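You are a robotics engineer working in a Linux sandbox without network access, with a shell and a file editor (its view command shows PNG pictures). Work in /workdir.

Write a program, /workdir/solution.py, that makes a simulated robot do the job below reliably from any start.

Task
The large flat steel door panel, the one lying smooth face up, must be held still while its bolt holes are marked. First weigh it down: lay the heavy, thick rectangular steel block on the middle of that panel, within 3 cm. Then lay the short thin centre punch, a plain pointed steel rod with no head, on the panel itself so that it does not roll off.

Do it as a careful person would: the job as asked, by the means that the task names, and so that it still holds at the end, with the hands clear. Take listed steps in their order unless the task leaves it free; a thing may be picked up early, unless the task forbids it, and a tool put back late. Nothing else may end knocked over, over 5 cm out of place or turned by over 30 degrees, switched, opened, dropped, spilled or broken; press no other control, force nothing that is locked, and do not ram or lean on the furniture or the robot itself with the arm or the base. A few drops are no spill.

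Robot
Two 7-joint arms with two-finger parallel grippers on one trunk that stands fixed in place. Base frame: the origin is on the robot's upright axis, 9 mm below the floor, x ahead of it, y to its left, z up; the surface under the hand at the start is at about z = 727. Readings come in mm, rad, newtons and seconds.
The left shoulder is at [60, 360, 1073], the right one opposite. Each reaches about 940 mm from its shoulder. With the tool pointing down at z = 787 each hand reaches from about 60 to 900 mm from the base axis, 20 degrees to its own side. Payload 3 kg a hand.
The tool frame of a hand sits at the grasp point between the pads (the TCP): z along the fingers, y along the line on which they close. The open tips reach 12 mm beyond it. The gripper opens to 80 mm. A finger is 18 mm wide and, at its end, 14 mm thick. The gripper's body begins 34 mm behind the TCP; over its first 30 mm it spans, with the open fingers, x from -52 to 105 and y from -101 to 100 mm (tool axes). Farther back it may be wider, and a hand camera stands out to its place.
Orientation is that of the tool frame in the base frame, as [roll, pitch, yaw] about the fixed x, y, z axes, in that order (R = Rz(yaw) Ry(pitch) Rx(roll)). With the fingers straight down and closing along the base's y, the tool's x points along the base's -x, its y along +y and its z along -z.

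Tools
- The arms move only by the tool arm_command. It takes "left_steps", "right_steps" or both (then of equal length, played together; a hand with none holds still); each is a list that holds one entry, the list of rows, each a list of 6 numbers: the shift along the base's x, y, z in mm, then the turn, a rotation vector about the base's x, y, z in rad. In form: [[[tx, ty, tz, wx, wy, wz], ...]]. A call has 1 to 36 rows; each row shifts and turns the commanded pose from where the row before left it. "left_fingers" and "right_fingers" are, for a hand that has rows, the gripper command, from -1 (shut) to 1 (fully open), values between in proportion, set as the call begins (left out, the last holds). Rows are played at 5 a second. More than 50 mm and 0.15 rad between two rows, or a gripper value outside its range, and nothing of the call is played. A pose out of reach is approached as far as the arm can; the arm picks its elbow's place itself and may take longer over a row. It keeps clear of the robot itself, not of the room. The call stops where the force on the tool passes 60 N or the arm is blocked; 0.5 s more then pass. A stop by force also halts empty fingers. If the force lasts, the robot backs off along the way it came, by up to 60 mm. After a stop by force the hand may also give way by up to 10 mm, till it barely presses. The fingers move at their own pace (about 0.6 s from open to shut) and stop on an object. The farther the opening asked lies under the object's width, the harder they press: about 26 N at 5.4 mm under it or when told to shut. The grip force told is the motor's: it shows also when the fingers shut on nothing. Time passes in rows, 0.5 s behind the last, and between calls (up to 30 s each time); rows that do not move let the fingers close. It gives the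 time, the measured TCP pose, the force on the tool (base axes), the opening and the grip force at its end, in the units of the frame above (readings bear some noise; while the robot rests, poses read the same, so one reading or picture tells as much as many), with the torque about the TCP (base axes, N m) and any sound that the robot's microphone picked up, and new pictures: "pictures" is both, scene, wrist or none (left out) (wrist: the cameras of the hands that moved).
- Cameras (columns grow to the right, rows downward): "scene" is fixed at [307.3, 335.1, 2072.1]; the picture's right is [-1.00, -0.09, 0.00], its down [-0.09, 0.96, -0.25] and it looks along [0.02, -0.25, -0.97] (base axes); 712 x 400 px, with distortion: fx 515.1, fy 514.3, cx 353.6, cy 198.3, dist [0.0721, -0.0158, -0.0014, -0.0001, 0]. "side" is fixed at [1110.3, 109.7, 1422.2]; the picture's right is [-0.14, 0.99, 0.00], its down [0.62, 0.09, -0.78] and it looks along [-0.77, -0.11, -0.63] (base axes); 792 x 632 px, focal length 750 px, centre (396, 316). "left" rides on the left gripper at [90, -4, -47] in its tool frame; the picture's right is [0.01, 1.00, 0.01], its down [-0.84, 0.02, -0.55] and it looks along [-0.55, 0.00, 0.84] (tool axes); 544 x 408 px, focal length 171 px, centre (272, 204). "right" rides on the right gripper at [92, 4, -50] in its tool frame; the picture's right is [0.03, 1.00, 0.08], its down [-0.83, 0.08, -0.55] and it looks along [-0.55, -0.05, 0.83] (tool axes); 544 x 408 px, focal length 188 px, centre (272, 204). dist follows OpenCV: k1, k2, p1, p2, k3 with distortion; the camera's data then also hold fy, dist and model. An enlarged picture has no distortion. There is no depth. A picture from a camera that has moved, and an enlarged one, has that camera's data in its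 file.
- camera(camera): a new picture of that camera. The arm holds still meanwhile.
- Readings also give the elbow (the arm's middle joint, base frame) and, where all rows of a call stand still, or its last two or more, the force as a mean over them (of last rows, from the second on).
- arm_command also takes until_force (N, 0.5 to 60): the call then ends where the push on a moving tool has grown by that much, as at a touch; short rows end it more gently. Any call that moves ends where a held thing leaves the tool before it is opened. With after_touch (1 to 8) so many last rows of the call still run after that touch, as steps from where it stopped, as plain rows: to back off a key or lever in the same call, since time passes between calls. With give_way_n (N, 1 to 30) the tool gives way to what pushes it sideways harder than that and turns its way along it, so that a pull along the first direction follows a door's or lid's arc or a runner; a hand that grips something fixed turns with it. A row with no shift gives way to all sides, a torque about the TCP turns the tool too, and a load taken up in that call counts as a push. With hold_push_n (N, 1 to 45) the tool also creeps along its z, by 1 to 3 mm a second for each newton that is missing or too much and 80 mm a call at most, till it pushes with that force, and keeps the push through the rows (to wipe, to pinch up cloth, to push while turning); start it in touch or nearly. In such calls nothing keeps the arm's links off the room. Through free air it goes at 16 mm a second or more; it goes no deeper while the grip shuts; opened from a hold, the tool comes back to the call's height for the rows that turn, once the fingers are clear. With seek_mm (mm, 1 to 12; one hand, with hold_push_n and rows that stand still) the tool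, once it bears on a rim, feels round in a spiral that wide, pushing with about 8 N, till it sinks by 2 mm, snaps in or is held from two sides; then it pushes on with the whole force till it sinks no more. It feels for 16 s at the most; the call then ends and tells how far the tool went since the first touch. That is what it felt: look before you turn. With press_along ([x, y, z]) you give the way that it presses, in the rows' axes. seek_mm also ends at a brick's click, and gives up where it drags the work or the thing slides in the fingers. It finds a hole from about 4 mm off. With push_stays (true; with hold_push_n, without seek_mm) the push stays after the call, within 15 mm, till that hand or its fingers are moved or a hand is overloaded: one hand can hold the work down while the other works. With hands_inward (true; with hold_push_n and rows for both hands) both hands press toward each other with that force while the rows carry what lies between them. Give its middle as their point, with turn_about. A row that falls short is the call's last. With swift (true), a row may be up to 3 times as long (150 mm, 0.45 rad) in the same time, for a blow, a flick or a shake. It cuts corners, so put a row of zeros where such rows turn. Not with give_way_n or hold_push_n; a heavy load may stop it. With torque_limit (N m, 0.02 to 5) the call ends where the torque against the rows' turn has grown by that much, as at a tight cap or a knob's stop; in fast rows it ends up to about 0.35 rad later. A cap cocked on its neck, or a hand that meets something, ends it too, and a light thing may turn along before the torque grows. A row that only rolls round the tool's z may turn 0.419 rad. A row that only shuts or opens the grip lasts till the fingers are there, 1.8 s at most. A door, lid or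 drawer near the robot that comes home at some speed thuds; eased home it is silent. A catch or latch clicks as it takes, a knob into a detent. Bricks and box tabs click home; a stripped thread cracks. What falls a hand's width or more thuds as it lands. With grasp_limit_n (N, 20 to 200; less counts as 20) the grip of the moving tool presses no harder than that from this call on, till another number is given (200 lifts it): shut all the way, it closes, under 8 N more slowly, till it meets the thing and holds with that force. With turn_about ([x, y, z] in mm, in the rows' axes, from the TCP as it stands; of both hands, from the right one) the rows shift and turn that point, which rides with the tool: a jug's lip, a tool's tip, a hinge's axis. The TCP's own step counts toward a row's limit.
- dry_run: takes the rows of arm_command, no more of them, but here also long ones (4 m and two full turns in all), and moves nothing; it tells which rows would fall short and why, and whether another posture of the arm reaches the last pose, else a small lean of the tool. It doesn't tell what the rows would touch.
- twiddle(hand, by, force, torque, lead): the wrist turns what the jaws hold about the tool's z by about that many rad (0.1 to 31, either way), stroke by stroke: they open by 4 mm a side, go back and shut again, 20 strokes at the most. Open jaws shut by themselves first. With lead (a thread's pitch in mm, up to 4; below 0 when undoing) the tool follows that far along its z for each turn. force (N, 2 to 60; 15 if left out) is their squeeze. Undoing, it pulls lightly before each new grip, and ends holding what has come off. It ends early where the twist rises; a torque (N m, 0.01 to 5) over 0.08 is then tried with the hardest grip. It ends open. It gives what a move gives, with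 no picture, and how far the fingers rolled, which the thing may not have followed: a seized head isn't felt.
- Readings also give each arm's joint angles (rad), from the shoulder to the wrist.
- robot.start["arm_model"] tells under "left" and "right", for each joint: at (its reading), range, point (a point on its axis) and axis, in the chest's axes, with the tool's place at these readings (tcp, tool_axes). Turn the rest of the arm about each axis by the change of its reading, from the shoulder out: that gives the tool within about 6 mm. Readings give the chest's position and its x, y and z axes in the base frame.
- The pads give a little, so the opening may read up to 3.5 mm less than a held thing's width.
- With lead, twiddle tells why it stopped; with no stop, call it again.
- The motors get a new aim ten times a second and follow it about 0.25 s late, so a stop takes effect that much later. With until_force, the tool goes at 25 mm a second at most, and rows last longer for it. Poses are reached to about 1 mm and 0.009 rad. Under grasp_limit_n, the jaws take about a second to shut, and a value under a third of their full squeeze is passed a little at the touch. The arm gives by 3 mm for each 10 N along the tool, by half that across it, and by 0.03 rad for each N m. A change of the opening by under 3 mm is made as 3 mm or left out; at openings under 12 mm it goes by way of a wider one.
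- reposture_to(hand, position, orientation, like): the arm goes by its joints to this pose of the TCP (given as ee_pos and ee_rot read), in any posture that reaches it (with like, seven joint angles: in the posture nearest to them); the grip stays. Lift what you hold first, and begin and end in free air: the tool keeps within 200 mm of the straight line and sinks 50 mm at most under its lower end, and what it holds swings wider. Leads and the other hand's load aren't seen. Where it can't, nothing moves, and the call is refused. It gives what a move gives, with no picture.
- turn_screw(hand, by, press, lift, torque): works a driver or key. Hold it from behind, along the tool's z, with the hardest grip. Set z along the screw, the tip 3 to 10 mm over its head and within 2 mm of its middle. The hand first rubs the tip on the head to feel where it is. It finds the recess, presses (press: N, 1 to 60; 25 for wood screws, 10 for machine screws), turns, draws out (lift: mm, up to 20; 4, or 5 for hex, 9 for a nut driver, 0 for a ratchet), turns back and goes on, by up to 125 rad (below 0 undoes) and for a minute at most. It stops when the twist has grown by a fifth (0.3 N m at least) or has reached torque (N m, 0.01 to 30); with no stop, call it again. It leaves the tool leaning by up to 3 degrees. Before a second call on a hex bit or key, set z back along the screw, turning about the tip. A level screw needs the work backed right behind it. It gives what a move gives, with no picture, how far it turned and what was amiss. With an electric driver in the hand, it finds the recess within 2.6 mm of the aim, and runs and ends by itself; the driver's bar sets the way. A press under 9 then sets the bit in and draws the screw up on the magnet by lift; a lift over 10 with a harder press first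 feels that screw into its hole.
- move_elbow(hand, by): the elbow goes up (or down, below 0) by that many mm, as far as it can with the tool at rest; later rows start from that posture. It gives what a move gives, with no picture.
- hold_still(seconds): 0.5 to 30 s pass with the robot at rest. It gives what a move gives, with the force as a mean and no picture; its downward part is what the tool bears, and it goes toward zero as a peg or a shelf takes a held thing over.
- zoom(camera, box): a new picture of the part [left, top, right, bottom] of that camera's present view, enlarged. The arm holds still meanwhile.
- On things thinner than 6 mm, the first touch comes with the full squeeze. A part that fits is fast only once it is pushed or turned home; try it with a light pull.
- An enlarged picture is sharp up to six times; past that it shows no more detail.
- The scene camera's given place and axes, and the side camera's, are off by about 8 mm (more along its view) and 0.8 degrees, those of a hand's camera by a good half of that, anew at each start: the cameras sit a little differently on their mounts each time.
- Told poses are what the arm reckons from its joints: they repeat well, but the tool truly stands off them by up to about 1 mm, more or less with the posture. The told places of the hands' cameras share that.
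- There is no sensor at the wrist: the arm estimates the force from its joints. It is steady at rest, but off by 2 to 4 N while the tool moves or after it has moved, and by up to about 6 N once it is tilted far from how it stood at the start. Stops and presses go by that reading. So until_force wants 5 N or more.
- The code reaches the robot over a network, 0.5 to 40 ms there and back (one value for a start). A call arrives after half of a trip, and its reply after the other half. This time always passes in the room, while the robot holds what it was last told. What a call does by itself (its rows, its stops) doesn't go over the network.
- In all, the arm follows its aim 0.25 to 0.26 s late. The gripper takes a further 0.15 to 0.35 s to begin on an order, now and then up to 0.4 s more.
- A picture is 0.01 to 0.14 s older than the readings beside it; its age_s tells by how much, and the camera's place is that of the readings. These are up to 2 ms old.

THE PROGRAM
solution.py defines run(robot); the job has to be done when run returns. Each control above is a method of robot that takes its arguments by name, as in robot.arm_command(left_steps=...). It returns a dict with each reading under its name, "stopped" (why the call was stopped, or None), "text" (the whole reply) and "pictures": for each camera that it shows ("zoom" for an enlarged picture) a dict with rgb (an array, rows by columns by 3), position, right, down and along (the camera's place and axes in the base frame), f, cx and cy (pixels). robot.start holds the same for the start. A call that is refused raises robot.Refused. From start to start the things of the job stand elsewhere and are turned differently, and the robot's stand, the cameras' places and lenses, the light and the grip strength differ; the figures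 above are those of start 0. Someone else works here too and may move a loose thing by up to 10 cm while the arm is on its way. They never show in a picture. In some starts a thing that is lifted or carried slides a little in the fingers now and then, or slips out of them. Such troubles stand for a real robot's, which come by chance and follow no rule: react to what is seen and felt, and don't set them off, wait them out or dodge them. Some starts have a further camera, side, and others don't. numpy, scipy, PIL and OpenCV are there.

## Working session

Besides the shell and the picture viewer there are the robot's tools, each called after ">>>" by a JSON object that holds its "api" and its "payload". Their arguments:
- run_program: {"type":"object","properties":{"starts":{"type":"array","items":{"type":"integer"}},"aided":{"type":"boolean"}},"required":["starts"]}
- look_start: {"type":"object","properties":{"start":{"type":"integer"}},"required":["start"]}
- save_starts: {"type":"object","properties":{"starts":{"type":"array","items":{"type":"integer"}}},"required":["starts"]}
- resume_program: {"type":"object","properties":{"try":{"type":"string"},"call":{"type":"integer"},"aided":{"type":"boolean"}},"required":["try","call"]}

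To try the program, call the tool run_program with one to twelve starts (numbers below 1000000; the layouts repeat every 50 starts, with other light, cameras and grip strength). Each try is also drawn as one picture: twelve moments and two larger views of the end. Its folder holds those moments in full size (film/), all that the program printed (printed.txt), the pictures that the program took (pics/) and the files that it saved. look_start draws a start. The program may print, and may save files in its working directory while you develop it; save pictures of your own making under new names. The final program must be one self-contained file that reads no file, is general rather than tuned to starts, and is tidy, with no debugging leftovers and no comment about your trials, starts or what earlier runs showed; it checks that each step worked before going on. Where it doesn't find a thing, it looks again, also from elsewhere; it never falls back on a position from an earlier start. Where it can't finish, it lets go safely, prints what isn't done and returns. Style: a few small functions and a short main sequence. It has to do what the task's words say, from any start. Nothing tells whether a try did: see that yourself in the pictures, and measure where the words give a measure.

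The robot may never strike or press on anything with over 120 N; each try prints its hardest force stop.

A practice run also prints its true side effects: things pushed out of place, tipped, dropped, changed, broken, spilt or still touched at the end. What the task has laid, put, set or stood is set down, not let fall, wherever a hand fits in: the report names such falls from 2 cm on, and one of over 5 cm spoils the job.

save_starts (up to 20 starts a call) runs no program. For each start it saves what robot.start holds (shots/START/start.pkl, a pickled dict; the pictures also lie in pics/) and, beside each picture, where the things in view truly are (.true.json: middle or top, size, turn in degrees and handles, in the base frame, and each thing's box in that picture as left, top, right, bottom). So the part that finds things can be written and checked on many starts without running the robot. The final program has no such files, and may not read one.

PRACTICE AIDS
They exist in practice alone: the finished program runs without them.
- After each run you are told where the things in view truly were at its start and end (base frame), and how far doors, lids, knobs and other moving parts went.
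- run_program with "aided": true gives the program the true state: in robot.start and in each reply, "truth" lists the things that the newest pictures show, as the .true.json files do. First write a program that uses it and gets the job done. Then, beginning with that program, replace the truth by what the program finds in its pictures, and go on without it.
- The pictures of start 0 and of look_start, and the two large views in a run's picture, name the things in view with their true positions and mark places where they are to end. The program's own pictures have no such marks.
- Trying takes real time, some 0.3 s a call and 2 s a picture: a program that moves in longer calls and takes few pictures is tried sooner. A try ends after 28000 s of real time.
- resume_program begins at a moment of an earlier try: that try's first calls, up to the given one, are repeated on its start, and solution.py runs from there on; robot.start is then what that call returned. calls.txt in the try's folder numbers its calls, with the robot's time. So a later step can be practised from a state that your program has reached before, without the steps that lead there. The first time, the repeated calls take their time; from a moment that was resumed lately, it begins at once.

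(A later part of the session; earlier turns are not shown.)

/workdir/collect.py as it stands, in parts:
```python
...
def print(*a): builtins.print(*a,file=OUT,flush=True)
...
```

```bash
cd /workdir && cat solution.py
```

```text
"""Weighs the door panel down with the steel block, then lays the centre punch on the panel.

Everything is found with the hand cameras. Lengths are in mm and places in the base frame.
"""
import itertools
from collections import namedtuple

import cv2
import numpy as np
from scipy.optimize import least_squares
from scipy.spatial.transform import Rotation

Kind = namedtuple("Kind", "name lengths widths heights")
PANEL = Kind("door panel", (420, 610), (235, 365), (26, 38))
BLOCK = Kind("steel block", (110, 162), (44, 68), (21, 33))
PUNCH = Kind("centre punch", (60, 100), (9, 17), (9, 9))

FINGERTIP = 12  # how far the tips reach beyond the TCP
WRIST = 230  # how far the wrist lies behind the TCP
TRAVEL = 170  # height over the bench at which an empty hand travels
TRIES = 20


class Stuck(Exception):
    """The job can't go on."""


class Thing(namedtuple("Thing", "x y yaw length width foot height")):
    """A thing as seen: its middle, the heading of its long side, its size and the level that it lies on."""

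    @property
    def xy(self):
        return np.array([self.x, self.y])

    @property
    def top(self):
        return self.foot + self.height

    def at(self, along, across, z):
        c, s = np.cos(self.yaw), np.sin(self.yaw)
        return np.stack(np.broadcast_arrays(self.x + c * along - s * across, self.y + s * along + c * across, z), -1)

    def shifted(self, along, across):
        x, y, _ = self.at(along, across, 0)
        return self._replace(x=x, y=y)

    def distance(self, other):
        return np.linalg.norm(self.xy - other.xy)

    def margin(self, other):
        """How far the other's middle lies inside this outline."""
        along, across, _ = Rotation.from_euler("z", -self.yaw).apply([*(other.xy - self.xy), 0])
        return min(self.length / 2 - abs(along), self.width / 2 - abs(across))

    def overlap(self, other):
        """How far the other's inner end reaches into this outline."""
        return max(self.margin(other.shifted(end * other.length / 2, 0)) for end in (1, -1))


# Pictures

def corners(xs, ys, zs):
    return list(itertools.product(xs, ys, zs))


class View:
    """A hand camera's picture. `mount` is that camera's correction: a shift and a turn in its own axes."""

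    def __init__(self, picture, mount, tcp, tool, opening):
        self.image = np.log(picture["rgb"].astype(np.float32) + 15)
        self.told_place = np.array(picture["position"], float)
        self.told_axes = np.column_stack([picture[k] for k in ("right", "down", "along")])
        self.focal, self.centre = picture["f"], np.array([picture["cx"], picture["cy"]])
        self.mount = mount
        self.clear = np.ones(self.image.shape[:2], np.uint8)
        pad = opening / 2 - 3
        finger = np.array(corners((-14, 14), (pad, pad + 23), (17,)) + corners((-16, 16), (pad, pad + 39), (-40,)))
        for part in (finger, finger * [1, -1, 1], corners((-40, 32), (-200, 200), (-70, -30))):
            outline = self.project(tcp + tool.apply(part))
            cv2.fillConvexPoly(self.clear, cv2.convexHull(outline.astype(np.int32)), 0)

    def pose(self):
        return (self.told_place + self.told_axes @ self.mount[:3],
                self.told_axes @ Rotation.from_rotvec(self.mount[3:]).as_matrix())

    def project(self, points):
        place, axes = self.pose()
        local = (points - place) @ axes
        return (self.centre + self.focal * local[..., :2] / np.maximum(local[..., 2:], 1)).clip(-9999, 9999)

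    def hit(self, pixels, z):
        """Where the rays through these pixels meet the level z."""
        place, axes = self.pose()
        rays = np.column_stack([(pixels - self.centre) / self.focal, np.ones(len(pixels))]) @ axes.T
        return place[:2] + rays[:, :2] * (z - place[2]) / rays[:, 2:]

    def sample(self, points):
        """The log colours at a 2-D array of points, and which of them are well in sight."""
        pixels = self.project(points).astype(np.float32)
        colours = cv2.remap(self.image, pixels, None, cv2.INTER_LINEAR, borderMode=cv2.BORDER_REPLICATE)
        sight = self.told_place - points
        steep = np.hypot(sight[..., 0], sight[..., 1]) < 1.7 * sight[..., 2] + 100
        return colours, (cv2.remap(self.clear, pixels, None, cv2.INTER_NEAREST) > 0) & steep

    def chart(self, grid, feature):
        """A feature's map over a grid, and where it is valid."""
        colours, seen = self.sample(grid)
        return feature(colours), seen


class Change:
    """A view in which only that shows which is new against earlier views of the ground."""

    def __init__(self, view, earlier):
        self.view = view
        self.earlier = sorted(earlier, key=lambda old: np.linalg.norm(old.told_place - view.told_place))[:8]

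    def chart(self, grid, feature):
        colours, seen = self.view.sample(grid)
        rays = grid - self.view.told_place
        ground = grid - rays / rays[..., 2:] * PUNCH.heights[0] / 2
        values = cv2.dilate(feature(colours), np.ones((7, 7)))
        for old, seen_before in (view.sample(ground) for view in self.earlier):
            np.minimum(values, feature((colours - old).clip(-2.5, 2.5) + 3), out=values, where=seen_before)
        return values, seen


def level_grid(centre, reach, z, step):
    """Points of the level z around a centre, indexed [x, y]."""
    xs, ys = (c + np.arange(-r, r + step / 2, step) for c, r in zip(centre, np.broadcast_to(reach, 2)))
    return np.stack(np.broadcast_arrays(xs[:, None], ys[None, :], z), -1).astype(float)


def blur(image, sigma):
    return cv2.GaussianBlur(image, (0, 0), sigma)


def stress_hue(colours, weight=3):
    """Weighs hue over brightness, which glare and shadows change more."""
    return weight * colours - (weight - 1) * colours.mean(-1, keepdims=True)


def fuse(views, grid, feature):
    """The mean of a feature map over the views that see each grid point."""
    total, count = 0, 0.2
    for view in views:
        values, seen = view.chart(grid, feature)
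        seen = np.atleast_3d(cv2.erode(seen.astype(np.float32), None))
        total, count = total + np.atleast_3d(values) * seen, count + seen
    return (total / count).astype(np.float32).squeeze()


def best_places(maps, grid, turn, scorer):
    """Tries a pattern at all places and headings; gives the best few (x, y, yaw, length, width), well apart."""
    step, size = grid[1, 0, 0] - grid[0, 0, 0], int(np.hypot(*grid.shape[:2]))
    found = []
    for yaw in np.radians(np.arange(0, 180, turn)):
        axes = np.array([[np.cos(yaw), -np.sin(yaw)], [np.sin(yaw), np.cos(yaw)]])
        origin = (np.array(grid.shape[:2]) - 1) / 2 - axes @ [size / 2, size / 2]
        turned = cv2.warpAffine(maps, np.column_stack([axes[::-1, ::-1], origin[::-1]]), (size, size),
                                flags=cv2.INTER_LINEAR | cv2.WARP_INVERSE_MAP)
        for scores, length, width in scorer(turned, yaw):
            cell = np.unravel_index(scores.argmax(), scores.shape)
            xy = grid[0, 0, :2] + step * (origin + axes @ (cell + (size - np.array(scores.shape)) / 2))
            found.append((scores[cell], *xy, yaw, length * step, width * step))
    places = []
    for _, *place in sorted(found, reverse=True):
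        if len(places) < 6 and all(np.hypot(place[0] - p[0], place[1] - p[1]) > 25 for p in places):
            places.append(place)
    return places


# Camera mounts and the bench's height

def match_patches(a, b, grid, search, half=12):
    """Pixel pairs of two views that show the same bit of texture near the grid's level."""
    (flat_a, seen_a), (flat_b, seen_b) = a.sample(grid), b.sample(grid)
    flat_a, flat_b = (np.tanh(12 * (blur(f.mean(2), 0.8) - blur(f.mean(2), 4))) for f in (flat_a, flat_b))
    wide, pairs = half + search, []
    for i, j in itertools.product(*(range(wide, n - wide, half) for n in grid.shape[:2])):
        patch, window = (np.s_[i - r:i + r + 1, j - r:j + r + 1] for r in (half, wide))
        if not (seen_a[patch].all() and seen_b[patch].all()):
            continue
        fit = cv2.matchTemplate(flat_b[window], flat_a[patch], cv2.TM_CCOEFF_NORMED)
        u, v = np.unravel_index(fit.argmax(), fit.shape)
        if fit[u, v] < 0.55 or min(u, v) == 0 or max(u, v) == 2 * search or (fit > 0.85 * fit[u, v]).sum() > 12:
            continue
        fine = [(p - r) / (2 * (p - 2 * q + r)) for p, q, r in (fit[u - 1:u + 2, v], fit[u, v - 1:v + 2])]
        shift = (np.array([u, v]) + fine - search) * (grid[1, 0, 0] - grid[0, 0, 0])
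        pairs.append([grid[i, j], grid[i, j] + [*shift, 0]])
    pairs = np.reshape(pairs, (-1, 2, 3))
    return a.project(pairs[:, 0]), b.project(pairs[:, 1])


def calibrate(views, bench):
    """Corrects the views' common camera mount so that they agree on the bench's texture; gives its height."""
    mount, spread = views[0].mount, np.array([5, 5, 5, 0.01, 0.01, 0.01, 5])
    centre = np.mean([v.told_place[:2] for v in views], 0) + [100, 0]

    def gaps(z):
        return np.vstack([a.hit(in_a, z) - b.hit(in_b, z) for a, b, in_a, in_b in matches])

    def on_level(z, limit):
        return np.linalg.norm(gaps(z), axis=1) < limit

    def residuals(guess):
        mount[:] = guess[:6]
        return np.r_[gaps(guess[6])[on_bench].ravel(), guess[:6] / spread[:6]]

    for search, limits in ((30, (20, 8, 4)), (6, (4, 2, 1.5))):
        grid = level_grid(centre, (400, 500), bench, 2)
        matches = [(a, b, *match_patches(a, b, grid, search)) for a, b in itertools.combinations(views, 2)]
        levels = bench + np.arange(-4 * search, 4 * search, 2)
        bench = max(levels, key=lambda z: np.exp(-(gaps(z) ** 2).sum(1) / (3 * search)).sum())
        for limit in limits:
            on_bench = on_level(bench, limit)
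            if on_bench.sum() < 40:
                mount[:] = 0
                return np.nan
            best = least_squares(residuals, np.r_[mount, bench], x_scale=spread, loss="soft_l1", f_scale=limit / 4).x
            mount[:], bench = best[:6], best[6]
        # Much texture one panel's thickness lower means that this level is the panel's face.
        count, lower = max(((on_level(z, 2) & ~on_bench).sum(), z) for z in bench - np.arange(*PANEL.heights))
        if count > on_bench.sum() / 5:
            bench = lower
    return bench


# Finding the panel and the block

def misfit(thing, kind):
    """By how many mm a thing's size lies outside the ranges of its kind."""
    sizes = (thing.length, thing.width, thing.height)
    return sum(max(low - size, size - high, 0) for size, (low, high) in zip(sizes, kind[1:]))


def edge_field(colours):
    """Edges as vectors of up to unit length, at twice the angle of their normal."""
    gx, gy = np.gradient(blur(stress_hue(colours), 0.7), axis=(0, 1))
    xx, yy, xy = (gx * gx).sum(2), (gy * gy).sum(2), (gx * gy).sum(2)
    return np.dstack([xx - yy, 2 * xy]) / (xx + yy + 0.012)[..., None]


def edge_contrast(views, box, start=0.02, stop=0.45):
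    """How clearly a box's four top and four bottom edges show, over this share of each edge from its middle out."""
    run = np.r_[-stop:-start:12j, start:stop:12j]
    end, side = np.array([[1, -1, 0, 0] * 2, [0, 0, 1, -1] * 2])[..., None]
    along, across = box.length * (end / 2 + abs(side) * run), box.width * (side / 2 + abs(end) * run)
    z = np.repeat([box.top, box.foot], 4)[:, None]
    points = box.at(along, across, z)
    outward = box.at(along + end, across + side, z) - points
    total, count = 0, 1
    for view in views:
        sight = view.told_place - points
        pixel = outward * np.linalg.norm(sight, axis=2, keepdims=True) / view.focal
        colours, seen = view.sample(np.vstack([points + pixel, points - pixel]))
        change = np.linalg.norm(stress_hue(colours[:8] - colours[8:]).reshape(8, -1, 4, 3).mean(2), axis=2)
        seen = (seen[:8] & seen[8:]).reshape(8, -1, 4).all(2)
        facing = np.r_[np.ones(4), 10 * ((sight * outward).sum(2) / sight[..., 2])[4:, 0]].clip(0, 1)
        total, count = total + facing * (seen * change / (change + 0.5)).sum(1), count + seen.sum(1)
    return (total / count).reshape(2, 4)


def fit_box(views, box, kind):
    """Moves a box onto the edges in the views; gives how much it looks like a plain free box, and the box."""
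    def merit(b):
        top, bottom = edge_contrast(views, b)
        return top.sum() + 0.6 * bottom.sum() - 0.2 * misfit(b, kind)

    changes = [lambda b, d: b.shifted(d, 0), lambda b, d: b.shifted(0, d),
               lambda b, d: b._replace(yaw=b.yaw + d / b.length), lambda b, d: b._replace(height=b.height + d / 2)]
    for half in (0.5, -0.5):
        changes += [lambda b, d, s=half: b.shifted(s * d, 0)._replace(length=b.length + d),
                    lambda b, d, s=half: b.shifted(0, s * d)._replace(width=b.width + d)]
    for reach, change in itertools.product(np.sqrt(box.length) * np.array([0.6, 0.4, 0.15]), changes):
        box = max((change(box, d) for d in sorted(np.linspace(-reach, reach, 11), key=abs)), key=merit)

    sides = edge_contrast(views, box).max(0)
    past_corners = edge_contrast(views, box, 0.58, 0.8)[0]
    along, across = (np.arange(-half, half, 3) for half in (0.42 * box.length, 0.36 * box.width))
    clutter = fuse(views, box.at(along[:, None], across, box.top), lambda c: np.linalg.norm(edge_field(c), axis=2))
    return (sides.min() + sides.mean() - clutter.mean()) / 2 - past_corners.mean() - 0.14, box


def find_boxes(views, kind, centre, reach, foot):
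    step, height = np.sqrt(kind.widths[0]) / 2.2, np.mean(kind.heights)
    grid = level_grid(centre, np.add(reach, kind.lengths[1] / 2), foot + height, step)
    lengths, widths = (range(round(low / step), round(high / step) + 1, 2) for low, high in (kind.lengths, kind.widths))

    def scorer(field, yaw):
        facing = field @ np.float32([np.cos(2 * yaw), np.sin(2 * yaw)])
        end_sums, side_sums = np.cumsum(facing, 1), np.cumsum(-facing, 0)
        for n, m in itertools.product(lengths, widths):
            end, side = (end_sums[:, m:] - end_sums[:, :-m]) / m, (side_sums[n:] - side_sums[:-n]) / n
            weakest = np.minimum(np.minimum(end[n:], end[:-n]), np.minimum(side[:, m:], side[:, :-m]))
            yield end[n:] + end[:-n] + side[:, m:] + side[:, :-m] + 3 * weakest, n, m

    places = best_places(fuse(views, grid, edge_field), grid, 16 / step, scorer)
    return [fit_box(views, Thing(*place, foot, height), kind) for place in places]


def slide_box(view, box):
    """Slides a box that is gripped by its sides along its length, to where the view shows its corners."""
    tried = (box.shifted(along, across)._replace(foot=box.foot + up)
             for along, across, up in itertools.product(range(-66, 67, 3), (-1, 0, 1), range(-4, 5)))
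    return max(tried, key=lambda b: (edge_contrast([view], b, 0.3, 0.48) - edge_contrast([view], b, 0.53, 0.68)).sum())


# Finding the punch

def streaks(colours):
    """From 0 to 1: how far each point stands out as part of something thin, by its colour or its sharp shading."""
< truncated lines 313-339 >
...n(streak.max(1)[abs(along) < 25])
        solid = streak.max(1) > level / 2
        body = solid & (np.cumsum(~solid) == np.cumsum(~solid)[len(along) // 2])
        if body.sum() < 10 or level < 0.1:
            return -1, rod
        spine = streak[body] @ across / streak[body].sum(1)
        line, middle = np.polyfit(along[body], spine, 1), along[body].mean()
        rod = rod.shifted(middle, np.polyval(line, middle))._replace(yaw=rod.yaw + line[0], length=1.5 * body.sum())

    core, flank, past_ends = abs(across) < 2.5, abs(across - 13) < 3, abs(along - middle) - rod.length / 2
    width = np.percentile(1.5 * strength[body][:, abs(across) < 15].sum(1) / level, 85)
    flaws = (0.05 * misfit(rod._replace(width=width), kind),
             0.07 * spine.var(),
             0.024 * streak[abs(past_ends - 14) < 11].max(1).sum(),
             5 * max(fuse(views, grid, redness)[body][:, core].mean() - 0.06, 0),
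             fuse(views, grid, asymmetry)[body][:, flank].mean() ** 2 / 3,
             1 - np.any([view.chart(grid, redness)[1] for view in views], 0)[past_ends < 20].mean())
    return 0.7 * strength[body][:, core].mean() - sum(flaws) - 0.15, rod


def find_rods(views, kind, centre, reach, foot):
    thickness = kind.heights[0]
    grid = level_grid(centre, np.add(reach, 70), foot + thickness / 2, 1.5)

    def scorer(strength, _):
        stub, flank = cv2.blur(strength, (3, 13)), cv2.blur(strength, (5, 41))
        core = np.minimum(np.minimum(np.roll(stub, 13, 0), np.roll(stub, -13, 0)), stub)
        clutter = np.roll(flank, 9, 1) + np.roll(flank, -9, 1) + np.roll(stub, 40, 0) + np.roll(stub, -40, 0)
        yield core - 0.7 * clutter, 50, thickness / 1.5

    places = best_places(fuse(views, grid, streaks), grid, 5, scorer)
    return [fit_rod(views, Thing(*place, foot, thickness), kind) for place in places]


# The hands

def pointing_down(yaw=0.0, pitch=0.0):
    return Rotation.from_euler("yz", [np.pi + pitch, yaw])


class Hand:
    def __init__(self, robot, side):
        self.robot, self.side, self.sign = robot, side, 1 if side == "left" else -1
        self.shoulder = np.array(robot.start["arm_model"][side]["point"][0][:2])
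        self.mount = np.zeros(6)
        self.read(robot.start)
        self.aim, self.aim_turn = self.place, self.turn

    def read(self, reply):
        self.place = np.array(reply[f"{self.side}_ee_pos"], float)
        self.turn = Rotation.from_euler("xyz", reply[f"{self.side}_ee_rot"])
        self.opening = reply[f"{self.side}_width"]
        self.holding = self.opening > 2.5 and reply[f"{self.side}_finger_force"] > 5

    def move(self, place, turn=None, step=40, rest=1, opening=None, **options):
        """Goes straight to a pose in rows of up to `step` mm; tells whether it came through unstopped."""
        turn = self.aim_turn if turn is None else turn
        way = np.r_[place - self.aim, (turn * self.aim_turn.inv()).as_rotvec()]
        count = int(min(max(np.linalg.norm(way[:3]) / step, np.linalg.norm(way[3:]) / 0.13) + 1, 36 - rest))
        options[f"{self.side}_steps"] = [[(way / count).tolist()] * count + [[0.0] * 6] * rest]
        if opening is not None:
            options[f"{self.side}_fingers"] = float(min(opening / 40 - 1, 1))
        reply = self.robot.arm_command(**options)
        self.read(reply)
        arrived = not reply["stopped"] and np.linalg.norm(self.place - place) < 12
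        self.aim, self.aim_turn = (np.array(place, float), turn) if arrived else (self.place, self.turn)
        return arrived

    def feel_down(self, z, force):
        """Sinks slowly toward the height z, till something pushes back."""
        free = True
        while free and self.aim[2] > z:
            free = self.move([*self.aim[:2], max(z, self.aim[2] - 34)], step=1, until_force=force)

    def set_opening(self, width):
        self.move(self.aim, rest=4, opening=width)

    def heading(self, thing):
        """The yaw that closes the fingers across a thing, of the two the easier for the wrist."""
        least = -np.pi / 2 - self.sign * np.pi / 4
        return (thing.yaw - least) % np.pi + least

    def lean(self, thing):
        """The pitch along a thing near the shoulder that keeps the elbow from folding to its stop."""
        outward, yaw = thing.xy - self.shoulder, self.heading(thing)
        reach = np.linalg.norm(outward)
        return np.clip((325 - reach) / 200, 0, 0.3) * (outward @ [np.cos(yaw), np.sin(yaw)]) / reach

    def aligned(self, thing):
        return pointing_down(self.heading(thing), self.lean(thing))

    def roomy(self, place, turn):
        """This place, moved out from the shoulder as far as the elbow needs to stay off its stop."""
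        outward = (place - turn.apply([0, 0, WRIST]))[:2] - self.shoulder
        return place + np.r_[outward * max(315 / np.linalg.norm(outward) - 1, 0), 0]

    def look(self):
        picture = self.robot.camera(camera=self.side)["pictures"][self.side]
        return View(picture, self.mount, self.place, self.turn, self.opening)

    def sweep(self, shift):
        """Views of this hand's half of the bench from several places and angles."""
        views = [self.look()]
        for x, y, z, yaw, pitch in ((450, 200, 50, 0, 0), (560, 420, -30, 1.05, 0.26),
                                    (520, 330, -30, -1.05, -0.17), (520, 480, 20, 0, 0.35)):
            self.move(np.add([x, y, z], shift) * [1, self.sign, 1], pointing_down(self.sign * yaw, pitch))
            views.append(self.look())
        return views


# The bench and what is known of it

class Bench:
    def __init__(self, robot):
        self.hands = [Hand(robot, "right"), Hand(robot, "left")]
        self.high = np.mean([hand.place[2] for hand in self.hands])
        self.z = self.high - 270
        self.shifts = itertools.cycle(np.array([(0, 0, 0), (-70, 50, 50), (50, 100, 30)]) + [0, 0, self.high])
        self.overview = []
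        self.first_views = []
        self.last, self.let_go = {}, {}
        self.misses = 0
        self.sizes = {kind: kind for kind in (PANEL, BLOCK, PUNCH)}

    def survey(self):
        """Looks over the whole bench, each time from other places; gives each hand's views."""
        shift = next(self.shifts)
        sweeps = [hand.sweep(shift) for hand in self.hands]
        self.overview = sweeps[0] + sweeps[1]
        return sweeps

    def measure(self):
        """Surveys the bench till the two hands' cameras agree on its height."""
        for _ in range(3):
            heights = [calibrate(views, self.z) for views in self.survey()]
            if np.ptp(heights) < 8:
                self.z, self.first_views = np.mean(heights), list(self.overview)
                return
        raise Stuck("the bench's height can't be measured")

    def detect(self, views, kind, centre=(560, 0), reach=(320, 800)):
        """The things of a kind that the views show on the bench or on the panel, the likeliest first."""
        finder = find_rods if kind is PUNCH else find_boxes
        found = finder(views, self.sizes[kind], centre, reach, self.z)
        if kind is not PANEL:
            panel = self.last[PANEL]
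            found += finder(views, self.sizes[kind], centre, reach, panel.top)
            found = [(score, thing) for score, thing in found
                     if (panel.overlap(thing) > 6 if thing.foot > self.z else panel.overlap(thing) < 22)]
        if kind is PUNCH:
            found = [(score, thing) for score, thing in found if self.last[BLOCK].margin(thing) < -15]
        return [thing for score, thing in sorted(found, reverse=True) if score > 0]

    def rise(self, hand):
        """Takes a hand up to where it can travel and, if the arm can't get there, also forward."""
        for forward in (0, 40):
            if hand.aim[2] < self.z + TRAVEL - 1:
                hand.move(hand.roomy([hand.aim[0] + forward, hand.aim[1], self.z + TRAVEL], hand.aim_turn), step=25)

    def park(self, hand):
        place = np.array([450, hand.sign * 520, self.high])
        if np.linalg.norm(hand.aim - place) > 90:
            self.rise(hand)
            hand.move(place, pointing_down(), opening=80)

    def hand_for(self, thing):
        """The nearer hand, with the other one out of its way."""
        hand, other = self.hands if thing.y < 0 else self.hands[::-1]
        self.park(other)
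        return hand

    def close_views(self, kind, thing, higher):
        hand = self.hand_for(thing)
        self.rise(hand)
        if kind is PANEL:
            turn, place = pointing_down(), np.array([thing.x - 70, thing.y, thing.top + 280 + higher])
        else:
            turn, place = hand.aligned(thing), np.array([thing.x, thing.y, thing.foot + TRAVEL + higher])
        views = []
        for offset in (turn.apply([-20, -60, -20]), 0):
            hand.move(hand.roomy(place + offset, turn), turn, opening=80)
            views.append(hand.look())
        return views

    def guesses(self, kind):
        """Where to look for a thing: where it was let go, where it was last seen, then where new surveys show it."""
        if kind in self.let_go:
            yield self.let_go.pop(kind)
        yield from [self.last[kind]] if kind in self.last else self.detect(self.overview, kind)[:3]
        for _ in range(3):
            for hand in self.hands:
                self.park(hand)
            self.survey()
            yield from self.detect(self.overview, kind)[:3]

    def find(self, kind):
        """Where a thing is now, from a fresh close look."""
        for guess in self.guesses(kind):
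            changes = []
            for higher, turn in ((0, 0), (70, 0), (0, np.pi / 2)):
                views = self.close_views(kind, guess._replace(yaw=guess.yaw + turn), higher)
                found = self.detect(views, kind, guess.xy, 130 + higher)
                if found:
                    return self.remember(kind, found[0], views)
                changes += [Change(view, self.first_views) for view in views]
            # A punch that has come to lie along some edge stands out only as a change.
            found = kind is PUNCH and self.detect(changes, kind, guess.xy, 130)
            if found:
                return self.remember(kind, found[0], [])
        raise Stuck(f"the {kind.name} can't be found")

    def remember(self, kind, thing, views):
        if kind not in self.last:
            self.first_views += views
        if kind not in self.last and kind is BLOCK:
            self.sizes[kind] = Kind(kind.name, *((s - 2, s + 2) for s in (thing.length, thing.width, thing.height)))
        self.last[kind] = thing
        return thing


# Handling

def grip_point(panel, rod, misses):
    """A point of a rod where the fingers clear the panel's edge: near its middle, or elsewhere after misses."""
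    def room(point):
        margins = [panel.margin(point.shifted(0, side)) for side in (-30, 30)]
        return min(25, min(margins) if rod.foot > panel.foot else -max(margins))

    return max((rod.shifted(along, 0) for along in np.roll((0, 7, -7, 14, -14, 21, -21), misses // 2)), key=room)


def grip(bench, hand, kind, thing):
    """Shuts the fingers across a thing; tells whether it was still there and is now held by its middle."""
    turn = hand.aligned(thing)
    hand.move(hand.roomy([*thing.xy, thing.foot + TRAVEL], turn), turn)
    clear, touch = max(thing.top, bench.last[PANEL].top) + FINGERTIP + 8, thing.foot + FINGERTIP
    if kind is PUNCH:
        hand.move([*thing.xy, clear], opening=thing.width + (14 if bench.misses % 2 else 24))
        hand.feel_down(touch - 6, 7)
    else:
        hand.move([*thing.xy, clear], opening=thing.width + 18)
        hand.feel_down(touch + 3, 9)
    if hand.place[2] > touch + 5:
        return False
    hand.set_opening(0)
    if not hand.holding or abs(hand.opening - thing.width) > 8:
        return False
    held = thing._replace(x=hand.place[0], y=hand.place[1], width=hand.opening)
    return kind is PUNCH or slide_box(hand.look(), held).distance(held) < 12


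def set_down(bench, hand, force):
    """Lowers what the hand holds till it rests, then lets go."""
    if hand.holding:
        hand.feel_down(bench.z, force)
    if hand.holding:
        hand.set_opening(hand.opening + 16)


def transfer(bench, kind, thing, goal):
    """Takes a thing up, carries it low over the panel and sets it down at the goal."""
    hand = bench.hand_for(thing)
    if grip(bench, hand, kind, thing):
        height = hand.place[2] - thing.foot + goal.foot + 13 + thing.height / 2
        turn = pointing_down(hand.heading(goal), hand.lean(thing))
        lifted = hand.move(hand.roomy([*thing.xy, height], hand.aim_turn), step=10) and hand.holding
        if not (lifted and hand.move([*goal.xy, height], turn, step=20)):
            print(f"The {kind.name} {'met something' if hand.holding else 'slipped out'} on the way.")
        bench.let_go[kind], bench.misses = goal._replace(x=hand.place[0], y=hand.place[1]), 0
        set_down(bench, hand, 20 if kind is BLOCK else 6)
    else:
        print(f"The {kind.name} wasn't gripped where it was seen; looking again.")
        bench.misses += 1
        if hand.holding:
            hand.set_opening(hand.opening + 16)
    bench.rise(hand)
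    if bench.misses > TRIES // 2:
        raise Stuck(f"the {kind.name} can't be gripped")


def weigh_down(bench):
    """Brings the block onto the panel's middle, unless it is seen there."""
    for _ in range(TRIES):
        panel, block = bench.find(PANEL), bench.find(BLOCK)
        if block.distance(panel) < 15:
            return
        transfer(bench, BLOCK, block, block._replace(x=panel.x, y=panel.y, yaw=panel.yaw + np.pi / 2, foot=panel.top))
    raise Stuck("the block doesn't come to lie on the panel's middle")


def lay_punch(bench):
    """Brings the punch onto the panel, halfway between the block and the nearer end, till it is seen at rest."""
    panel = bench.last[PANEL]
    for _ in range(TRIES):
        punch = bench.find(PUNCH)
        if panel.margin(punch) < punch.length / 2 + 15:
            spot = min((panel.shifted(side * panel.length / 4, 0) for side in (1, -1)), key=punch.distance)
            goal = punch._replace(x=spot.x, y=spot.y, yaw=panel.yaw, foot=panel.top)
            transfer(bench, PUNCH, grip_point(panel, punch, bench.misses), goal)
        elif bench.find(PUNCH).distance(punch) < 4:
            return
    raise Stuck("the punch doesn't come to rest on the panel")


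def run(robot):
    bench = Bench(robot)
    to_do = ["weighing the panel down", "laying the punch on the panel", "the last check of the block"]
    try:
        bench.measure()
        for step in (weigh_down, lay_punch, weigh_down):
            step(bench)
            to_do.pop(0)
        print("Done.")
    except (Stuck, robot.Refused) as reason:
        print(f"Stopped: {reason}. Not done: {', '.join(to_do)}.")
    for hand in bench.hands:
        set_down(bench, hand, 20)
        bench.park(hand)
```

View /workdir/runs/024_start856795/film.png

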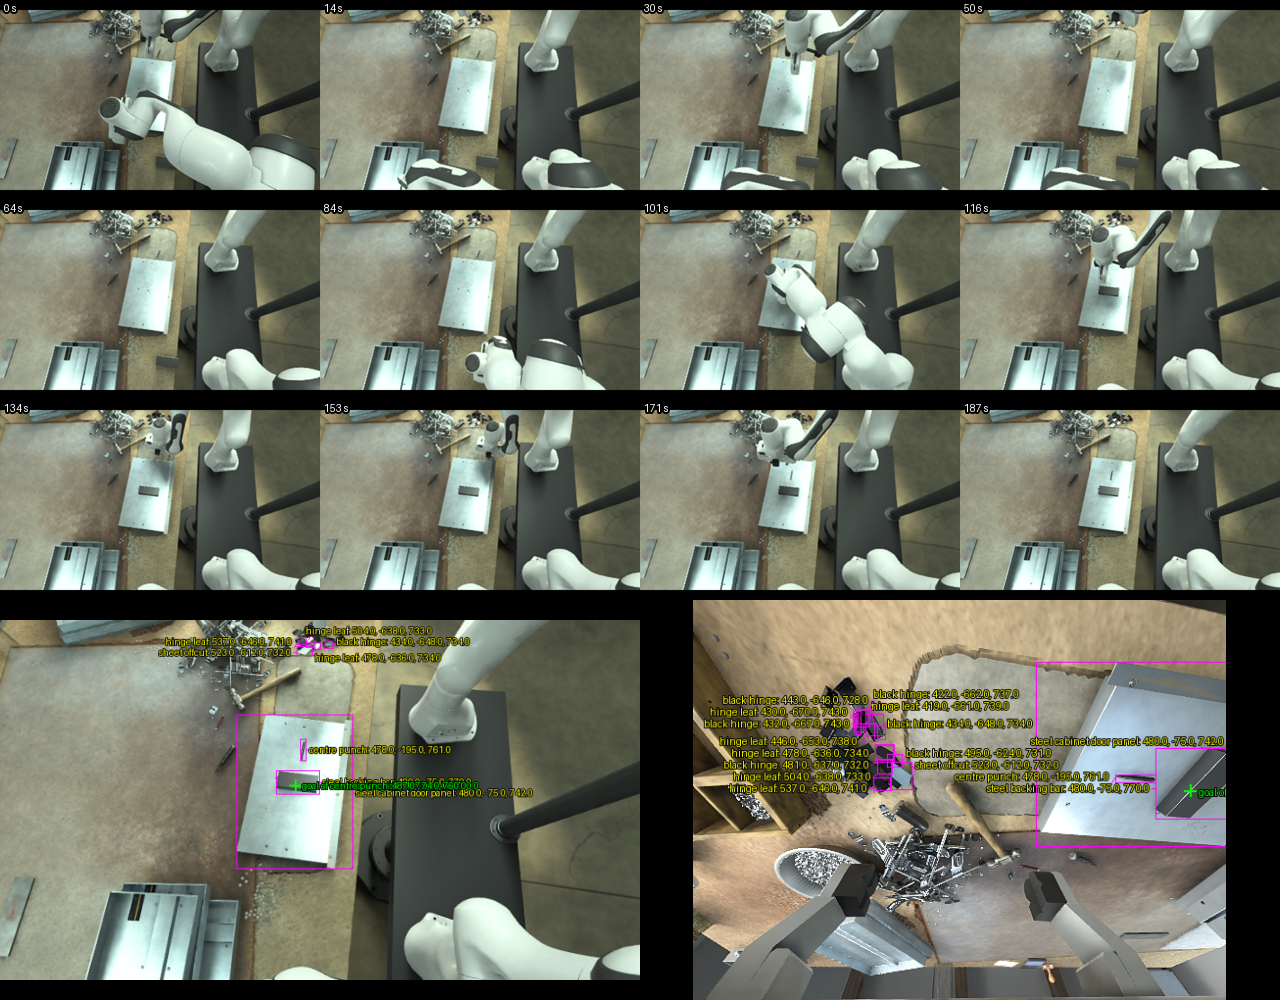

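```bash
cd /workdir && ls runs/024_start856795/pics | head -100 | tr '\n' ' '; ls runs/024_start856795/film; cat dbg2.py
```

```text
000_left.json 000_left.png 000_right.json 000_right.png 000_scene.json 000_scene.png 000_side.json 000_side.png 001_right.json 001_right.png 003_right.json 003_right.png 005_right.json 005_right.png 008_right.json 008_right.png 010_right.json 010_right.png 011_left.json 011_left.png 013_left.json 013_left.png 016_left.json 016_left.png 018_left.json 018_left.png 021_left.json 021_left.png 024_right.json 024_right.png 026_right.json 026_right.png 029_right.json 029_right.png 031_right.json 031_right.png 033_right.json 033_right.png 036_right.json 036_right.png 038_right.json 038_right.png 039_left.json 039_left.png 041_left.json 041_left.png 044_left.json 044_left.png 046_left.json 046_left.png 049_left.json 049_left.png 052_left.json 052_left.png 054_left.json 054_left.png 061_left.json 061_left.png 073_right.json 073_right.png 075_right.json 075_right.png 078_right.json 078_right.png 080_right.json 080_right.png 083_right.json 083_right.png 085_right.json 085_right.png 094_right.json 094_right.png 097_right.json 097_right.png 112_right.json 112_right.png 114_right.json 114_right.png 116_right.json 116_right.png 118_right.json 118_right.png 120_right.json 120_right.png 122_right.json 122_right.png 125_right.json 125_right.png 127_right.json 127_right.png 00_0s.png
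01_14s.png
02_30s.png
03_50s.png
04_64s.png
05_84s.png
06_101s.png
07_116s.png
08_134s.png
09_153s.png
10_171s.png
11_187s.png


# ---- development recorder ----
import pickle as _pk
_OUT = open("out.txt", "w")
_LOG = []
_N = ('steel backing bar', 'steel cabinet door panel', 'centre punch')
def _p(*a): _OUT.write(" ".join(map(str, a)) + "\n"); _OUT.flush()
def _t(t): return "(%.1f %.1f yaw %.0f L%.0f W%.0f f%.0f h%.0f)" % (t.x, t.y, (np.degrees(t.yaw) + 90) % 180 - 90, t.length, t.width, t.foot, t.height)
class _Rec:
    def __init__(s, r): s.r = r; s.start = r.start; s.Refused = r.Refused
    def __getattr__(s, n):
        def f(**k):
            d = getattr(s.r, n)(**k)
            _LOG.append((n, k, {a: b for a, b in d.items()}))
            if n == "arm_command":
                h = "left" if "left_steps" in k else "right"
                _p("#%d" % len(_LOG), h[0], "t", d["t"], "d", np.round(np.sum(k[h + "_steps"][0], 0)[:3]), {a: round(b, 2) for a, b in k.items() if "steps" not in a}, "at", d[h + "_ee_pos"], "F", d[h + "_contact_force"], "T", d[h + "_wrist_torque"], "Q", [v for a, v in d.items() if a.startswith(h + "_joint")][0], "w", d[h + "_width"], d[h + "_finger_force"], "STOP " + str(d["stopped"])[:130] if d["stopped"] else "", *["NOTE " + l[:170] for l in d["text"].split("\n") if l and not l.startswith(("t:", "left_", "right_", "chest", "stopped", "left joints", "right joints"))])
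            elif d.get("truth"):
                _p("#%d" % len(_LOG), "   TRUTH", [(t["name"][-5:], t["centre"], t["yaw"], t["tilt"]) for t in d["truth"] if t["name"] in _N])
            return d
        return f
_depth = [0]
def _wrap(name):
    g = globals()[name]
    def f(*a, **k):
        _depth[0] += 1
        try: r = g(*a, **k)
        finally: _depth[0] -= 1
        if not _depth[0]:
            _p("      ", name, len(a[0]), *["%.2f %s" % (s, _t(t)) for s, t in (sorted(r, reverse=True)[:2] if isinstance(r, list) else [r])])
        return r
    globals()[name] = f
for _n in ("find_boxes", "find_rods", "fit_box", "fit_rod"): _wrap(_n)
_sb = slide_box
def slide_box(v, b):
    r = _sb(v, b); _p("       slide_box %.1f" % r.distance(b)); return r
_cal = calibrate
def calibrate(v, z):
    r = _cal(v, z); _p("       calibrate %.1f" % r, np.round(v[0].mount, 3)); return r
_run = run
def run(robot):
    try: _run(_Rec(robot))
    finally: _pk.dump((robot.start, _LOG), open("log.pkl", "wb"))
```

```bash
cd /workdir && cat main.py dbg2.py > solution.py
```

```text
(no output)
```

>>> {"api": "run_program", "payload": {"starts": [856795], "aided": true}}

```text
start 856795: the program ran to its end; ended at 175 s after 96 calls; force stops 0; side effects: none; picture: runs/025_start856795/film.png
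truly, at the start (base frame, mm): steel backing bar middle [326.0, 325.0, 740.0], turned -1.0 degrees; steel cabinet door panel middle [480.0, -75.0, 742.0], turned -92.0 degrees; centre punch middle [448.0, -383.0, 731.0], turned -13.0 degrees; old punched disc middle [530.0, 204.0, 728.0], turned -58.0 degrees; punched disc middle [545.0, 211.0, 728.0], turned 60.0 degrees; old punched disc middle [537.0, 237.0, 728.0], turned -75.0 degrees; punched disc middle [549.0, 241.0, 728.0], turned -15.0 degrees; old punched disc middle [529.0, 248.0, 728.0], turned -27.0 degrees; punched disc middle [561.0, 251.0, 728.0], turned -22.0 degrees; old punched disc middle [550.0, 252.0, 728.0], turned -58.0 degrees; old punched disc middle [518.0, 248.0, 728.0], turned -54.0 degrees; old punched disc middle [495.0, 242.0, 728.0], turned -44.0 degrees; punched disc middle [535.0, 258.0, 728.0], turned 160.0 degrees; punched disc middle [467.0, 221.0, 728.0], turned -55.0 degrees; punched disc middle [519.0, 258.0, 728.0], turned -82.0 degrees; punched disc middle [561.0, 263.0, 728.0], turned -63.0 degrees
truly, at the end (base frame, mm): steel backing bar middle [480.0, -75.0, 770.0], turned -2.0 degrees; steel cabinet door panel middle [480.0, -75.0, 742.0], turned -92.0 degrees; centre punch middle [478.0, -198.0, 761.0], turned -2.0 degrees; hinge leaf middle [478.0, -636.0, 734.0], turned to 0.0 degrees (shut 0.0, open -180.0); black hinge middle [495.0, -624.0, 731.0], turned -148.0 degrees; sheet offcut middle [523.0, -612.0, 732.0], turned -100.0 degrees; hinge leaf middle [446.0, -653.0, 738.0], turned to -86.8 degrees (shut 0.0, open -180.0); black hinge middle [481.0, -637.0, 732.0], turned -113.0 degrees; black hinge middle [434.0, -648.0, 734.0], turned -153.0 degrees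; black hinge middle [432.0, -667.0, 743.0], turned -21.0 degrees; hinge leaf middle [504.0, -638.0, 733.0], turned to -18.2 degrees (shut 0.0, open -180.0); hinge leaf middle [430.0, -670.0, 743.0], turned to 0.0 degrees (shut 0.0, open -180.0); hinge leaf middle [419.0, -661.0, 739.0], turned to 0.0 degrees (shut 0.0, open -180.0); black hinge middle [443.0, -646.0, 728.0], turned -153.0 degrees; black hinge middle [422.0, -662.0, 737.0], turned -139.0 degrees; hinge leaf middle [537.0, -646.0, 741.0], turned to 0.0 degrees (shut 0.0, open -180.0)
truly, parts that move: front bolt guide slides from 27 (shut) to 80 (open) mm: 38.8 at the start, 27.2 to 78.8 on the way, 43.6 at the end; hinge leaf turns from 0 (shut) to -180 (open) degrees: 0 at the start, 0 to 0 on the way, 0 at the end; hinge leaf turns from 0 (shut) to -180 (open) degrees: 0 at the start, 0 to 0 on the way, 0 at the end; hinge leaf turns from 0 (shut) to -180 (open) degrees: 0 at the start, 0 to 0 on the way, 0 at the end; rear bolt guide slides from -80 (shut) to -20 (open) mm: -47.8 at the start, -67.7 to -47.8 on the way, -67.7 at the end; hinge leaf turns from 0 (shut) to -180 (open) degrees: 0 at the start, 0 to 0 on the way, 0 at the end; hinge leaf turns from 0 (shut) to -180 (open) degrees: -86.8 at the start, -86.8 to -86.8 on the way, -86.8 at the end; hinge leaf turns from 0 (shut) to -180 (open) degrees: -18.2 at the start, -18.2 to -18.2 on the way, -18.2 at the end
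Done.
```

```bash
cd /workdir && cut -c1-230 runs/025_start856795/out.txt | sed -n '/#4[4-9]/,$p' | cut -c1-150 | head -50; cat > solution.py <<'E'
def run(robot):
    print("\n".join(l for l in robot.start["text"].split("\n") if not l.startswith(("chest", "left_elbow", "right_elbow"))))
E
```

```text
#44 l t 78.7 d [-23.  61. -14.] {'left_fingers': 1.0} at [323.8, 325.3, 899.1] F [0.4, -1.0, -1.4] T [0.22, -0.05, 0.01] Q [0.084, -0.387, 0.037, 2.94
#45    TRUTH [('g bar', [326.0, 325.0, 740.0], -1.0, 0), ('panel', [480.0, -75.0, 742.0], -92.0, 0), ('punch', [448.0, -383.0, 731.0], -13.0, 90)]
       find_boxes 2 0.22 (326.5 325.8 yaw -1 L127 W50 f728 h23) -0.20 (418.0 130.7 yaw -4 L158 W60 f728 h27)
       find_boxes 2 -0.01 (313.7 323.1 yaw -2 L110 W50 f759 h25) -0.17 (284.6 322.6 yaw -1 L161 W51 f759 h31)
#46 l t 80.8 d [0. 0. 0.] {} at [324.0, 325.1, 899.2] F [0.3, -1.1, -1.2] T [0.22, -0.06, 0.02] Q [0.084, -0.386, 0.037, 2.943, 0.059, 0.864, 0.054] w
#47 l t 82.2 d [   0.    0. -119.] {'left_fingers': 0.7} at [324.2, 326.0, 780.7] F [-0.5, -0.5, -0.6] T [0.19, 0.08, 0.19] Q [0.086, 0.115, 0.04, 2.9
#48 l t 89.9 d [  0.   0. -34.] {'until_force': 9} at [323.7, 325.8, 745.2] F [-1.1, -0.9, 0.2] T [0.17, -0.06, 0.1] Q [0.082, 0.278, 0.045, 2.89, 0.0
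#49 l t 91.2 d [ 0.  0. -2.] {'until_force': 9} at [323.8, 325.7, 742.9] F [-1.4, -1.1, 0.6] T [0.22, -0.16, 0.08] Q [0.082, 0.288, 0.045, 2.887, 0.08
#50 l t 93.1 d [0. 0. 0.] {'left_fingers': -1.0} at [323.6, 325.3, 742.8] F [-1.7, -1.1, 1.2] T [0.4, -0.23, 0.06] Q [0.091, 0.29, 0.038, 2.887, 0.079
#51    TRUTH [('g bar', [325.0, 325.0, 740.0], -1.0, 0), ('panel', [480.0, -75.0, 742.0], -92.0, 0), ('punch', [448.0, -383.0, 731.0], -13.0, 90)]
       slide_box 3.0
#52 l t 95.4 d [ 0.  0. 55.] {} at [324.1, 326.1, 798.3] F [-1.1, -0.7, -16.2] T [0.27, -0.09, 0.01] Q [0.086, 0.031, 0.038, 2.939, 0.072, 0.45, 0.035
#53 l t 100.5 d [ 154. -400.    0.] {} at [478.5, -74.7, 797.9] F [-0.1, 1.3, -15.8] T [-0.04, 0.04, 0.07] Q [0.548, 0.682, 0.23, 1.819, 0.052, 0.869,
#54 l t 107.6 d [  0.   0. -34.] {'until_force': 20} at [478.2, -74.8, 772.4] F [0.3, -1.9, -13.1] T [0.28, -0.13, 0.11] Q [0.557, 0.733, 0.223, 1.806
#55 l t 109.5 d [0. 0. 0.] {'left_fingers': 0.69} at [478.2, -74.8, 772.4] F [0.1, -0.4, -0.1] T [0.14, -0.09, 0.13] Q [0.555, 0.733, 0.223, 1.806, 0.
#56 l t 111.5 d [  0.   0. 126.] {} at [478.5, -74.5, 898.2] F [-0.8, -2.2, -0.1] T [0.36, -0.11, 0.05] Q [0.529, 0.497, 0.253, 1.826, 0.08, 1.042, 0.
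#57 l t 115.5 d [-28. 595. 100.] {'left_fingers': 1.0} at [449.2, 520.8, 998.7] F [-2.0, -1.1, 0.3] T [0.17, -0.26, 0.2] Q [-0.086, -0.295, -0.309, 2.
#58 r t 118.2 d [-19. 395.  -9.] {'right_fingers': 1.0} at [428.5, -132.7, 1059.3] F [0.4, -1.0, -0.3] T [0.16, 0.15, 0.09] Q [0.134, -0.36, 0.396, 2.
#59    TRUTH [('g bar', [480.0, -75.0, 770.0], -2.0, 0), ('panel', [480.0, -75.0, 742.0], -92.0, 0), ('punch', [448.0, -383.0, 731.0], -13.0, 90)]
#60 r t 119.4 d [-20.  60. -20.] {'right_fingers': 1.0} at [409.3, -73.1, 1039.7] F [1.8, -0.7, -0.6] T [0.25, 0.23, -0.03] Q [0.176, -0.283, 0.494, 2
#61    TRUTH [('g bar', [480.0, -75.0, 770.0], -2.0, 0), ('panel', [480.0, -75.0, 742.0], -92.0, 0), ('punch', [448.0, -383.0, 731.0], -13.0, 90)]
       find_boxes 2 0.29 (481.6 -74.1 yaw 88 L474 W300 f728 h29) 0.12 (450.5 -73.7 yaw 89 L472 W361 f728 h29)
#62 r t 122.0 d [ 86. -61. -90.] {'right_fingers': 1.0} at [495.3, -134.1, 949.9] F [0.4, 0.2, 0.2] T [0.03, 0.02, 0.04] Q [0.059, 0.012, 0.419, 2.4, 
#63    TRUTH [('g bar', [480.0, -75.0, 770.0], -2.0, 0), ('panel', [480.0, -75.0, 742.0], -92.0, 0), ('punch', [448.0, -383.0, 731.0], -13.0, 90)]
#64 r t 123.2 d [-18.  61. -20.] {'right_fingers': 1.0} at [476.6, -72.9, 929.6] F [0.5, -0.4, -0.3] T [0.14, -0.03, 0.07] Q [0.133, 0.101, 0.468, 2.3
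#65    TRUTH [('g bar', [480.0, -75.0, 770.0], -2.0, 0), ('panel', [480.0, -75.0, 742.0], -92.0, 0), ('punch', [448.0, -383.0, 731.0], -13.0, 90)]
       find_boxes 2 -0.11 (481.3 -68.1 yaw -1 L127 W48 f728 h22) -0.16 (381.6 -99.1 yaw 85 L126 W52 f728 h25)
       find_boxes 2 0.26 (480.7 -73.9 yaw -2 L127 W50 f757 h25) -0.17 (386.6 -96.6 yaw 87 L125 W52 f757 h22)
       find_rods 10 0.39 (448.1 -380.8 yaw 77 L74 W9 f728 h9) -0.41 (779.7 -280.3 yaw 74 L66 W9 f728 h9)
       find_rods 10 -0.17 (179.2 442.5 yaw 90 L96 W9 f757 h9) -0.40 (394.6 -678.0 yaw -56 L62 W9 f757 h9)
#66 r t 130.6 d [  33. -300.  -11.] {'right_fingers': 1.0} at [510.3, -373.4, 918.9] F [-0.7, -0.1, 0.7] T [0.18, -0.06, 0.03] Q [-0.162, -0.03, 0.134
#67    TRUTH [('g bar', [480.0, -75.0, 770.0], -2.0, 0), ('panel', [480.0, -75.0, 742.0], -92.0, 0), ('punch', [448.0, -383.0, 731.0], -13.0, 90)]
#68 r t 131.7 d [-63.  -6. -20.] {'right_fingers': 1.0} at [446.6, -379.2, 898.4] F [0.3, -1.5, -0.8] T [0.17, -0.02, 0.09] Q [-0.161, -0.143, 0.119, 
#69    TRUTH [('g bar', [480.0, -75.0, 770.0], -2.0, 0), ('panel', [480.0, -75.0, 742.0], -92.0, 0), ('punch', [448.0, -383.0, 731.0], -13.0, 90)]
       find_rods 2 0.37 (448.3 -379.8 yaw 78 L74 W9 f728 h9) -1.35 (555.9 -485.6 yaw 37 L86 W9 f728 h9)
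       find_rods 2 0.17 (450.6 -389.7 yaw 76 L64 W9 f757 h9) -0.96 (275.9 -196.3 yaw -57 L94 W9 f757 h9)
#70 r t 132.9 d [0. 1. 0.] {} at [446.6, -378.1, 898.4] F [0.9, -1.8, -1.1] T [0.2, 0.11, 0.03] Q [-0.159, -0.145, 0.119, 2.763, 0.033, 0.524, -1.431]
#71 r t 134.4 d [   0.    0. -121.] {'right_fingers': -0.18} at [446.8, -378.2, 777.2] F [0.2, -0.3, -0.9] T [0.09, 0.05, -0.05] Q [-0.134, 0.281, 0.0
#72 r t 142.1 d [  0.   0. -34.] {'until_force': 7} at [447.0, -377.9, 742.4] F [0.2, 0.3, 0.8] T [-0.02, 0.04, 0.04] Q [-0.094, 0.41, 0.016, 2.688, -
#73 r t 144.1 d [ 0.  0. -9.] {'until_force': 7} at [447.1, -377.9, 739.6] F [0.2, 0.5, 1.5] T [-0.07, 0.01, 0.07] Q [-0.093, 0.421, 0.012, 2.684, -0.
#74 r t 146.0 d [0. 0. 0.] {'right_fingers': -1.0} at [447.1, -377.9, 739.6] F [0.3, 0.3, 0.7] T [-0.08, 0.04, 0.07] Q [-0.093, 0.421, 0.012, 2.684, -
#75 r t 147.8 d [ 1. -2. 46.] {} at [447.9, -380.2, 785.8] F [-0.1, 0.7, -2.4] T [0.05, -0.07, 0.05] Q [-0.159, 0.25, 0.079, 2.73, -0.122, 0.168, -1.3
#76 r t 150.5 d [ 30. 187.   0.] {} at [477.9, -192.6, 785.6] F [1.4, -1.0, -1.6] T [0.24, 0.17, 0.11] Q [0.197, 0.349, 0.145, 2.538, -0.197, 0.26, -1
#77 r t 154.4 d [  0.   0. -34.] {'until_force': 6} at [478.4, -192.7, 770.4] F [0.8, -0.7, -1.3] T [0.11, 0.1, 0.07] Q [0.215, 0.396, 0.124, 2.524, -
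#78 r t 156.1 d [0. 0. 0.] {'right_fingers': -0.43} at [478.4, -192.8, 770.4] F [0.9, -0.8, -1.2] T [0.12, 0.1, 0.08] Q [0.215, 0.396, 0.124, 2.524, -
#79 r t 158.0 d [  0.   0. 128.] {} at [477.6, -193.5, 898.5] F [1.1, 1.4, -0.9] T [0.02, 0.08, 0.11] Q [0.122, 0.017, 0.257, 2.567, -0.01, 0.553, -1.
#80 r t 159.1 d [60. 18. 49.] {'right_fingers': 1.0} at [537.7, -174.5, 947.0] F [0.0, 1.0, -0.9] T [-0.05, 0.06, 0.04] Q [0.119, 0.073, 0.251, 2.332,
#81    TRUTH [('g bar', [480.0, -75.0, 770.0], -2.0, 0), ('panel', [480.0, -75.0, 742.0], -92.0, 0), ('punch', [478.0, -198.0, 761.0], -2.0, 90)]
#82 r t 160.2 d [-61. -18. -20.] {'right_fingers': 1.0} at [477.1, -192.6, 926.9] F [0.7, -0.1, 0.4] T [0.05, 0.2, -0.08] Q [0.126, -0.054, 0.258, 2.5
#83    TRUTH [('g bar', [480.0, -75.0, 770.0], -2.0, 0), ('panel', [480.0, -75.0, 742.0], -92.0, 0), ('punch', [478.0, -198.0, 761.0], -2.0, 90)]
```

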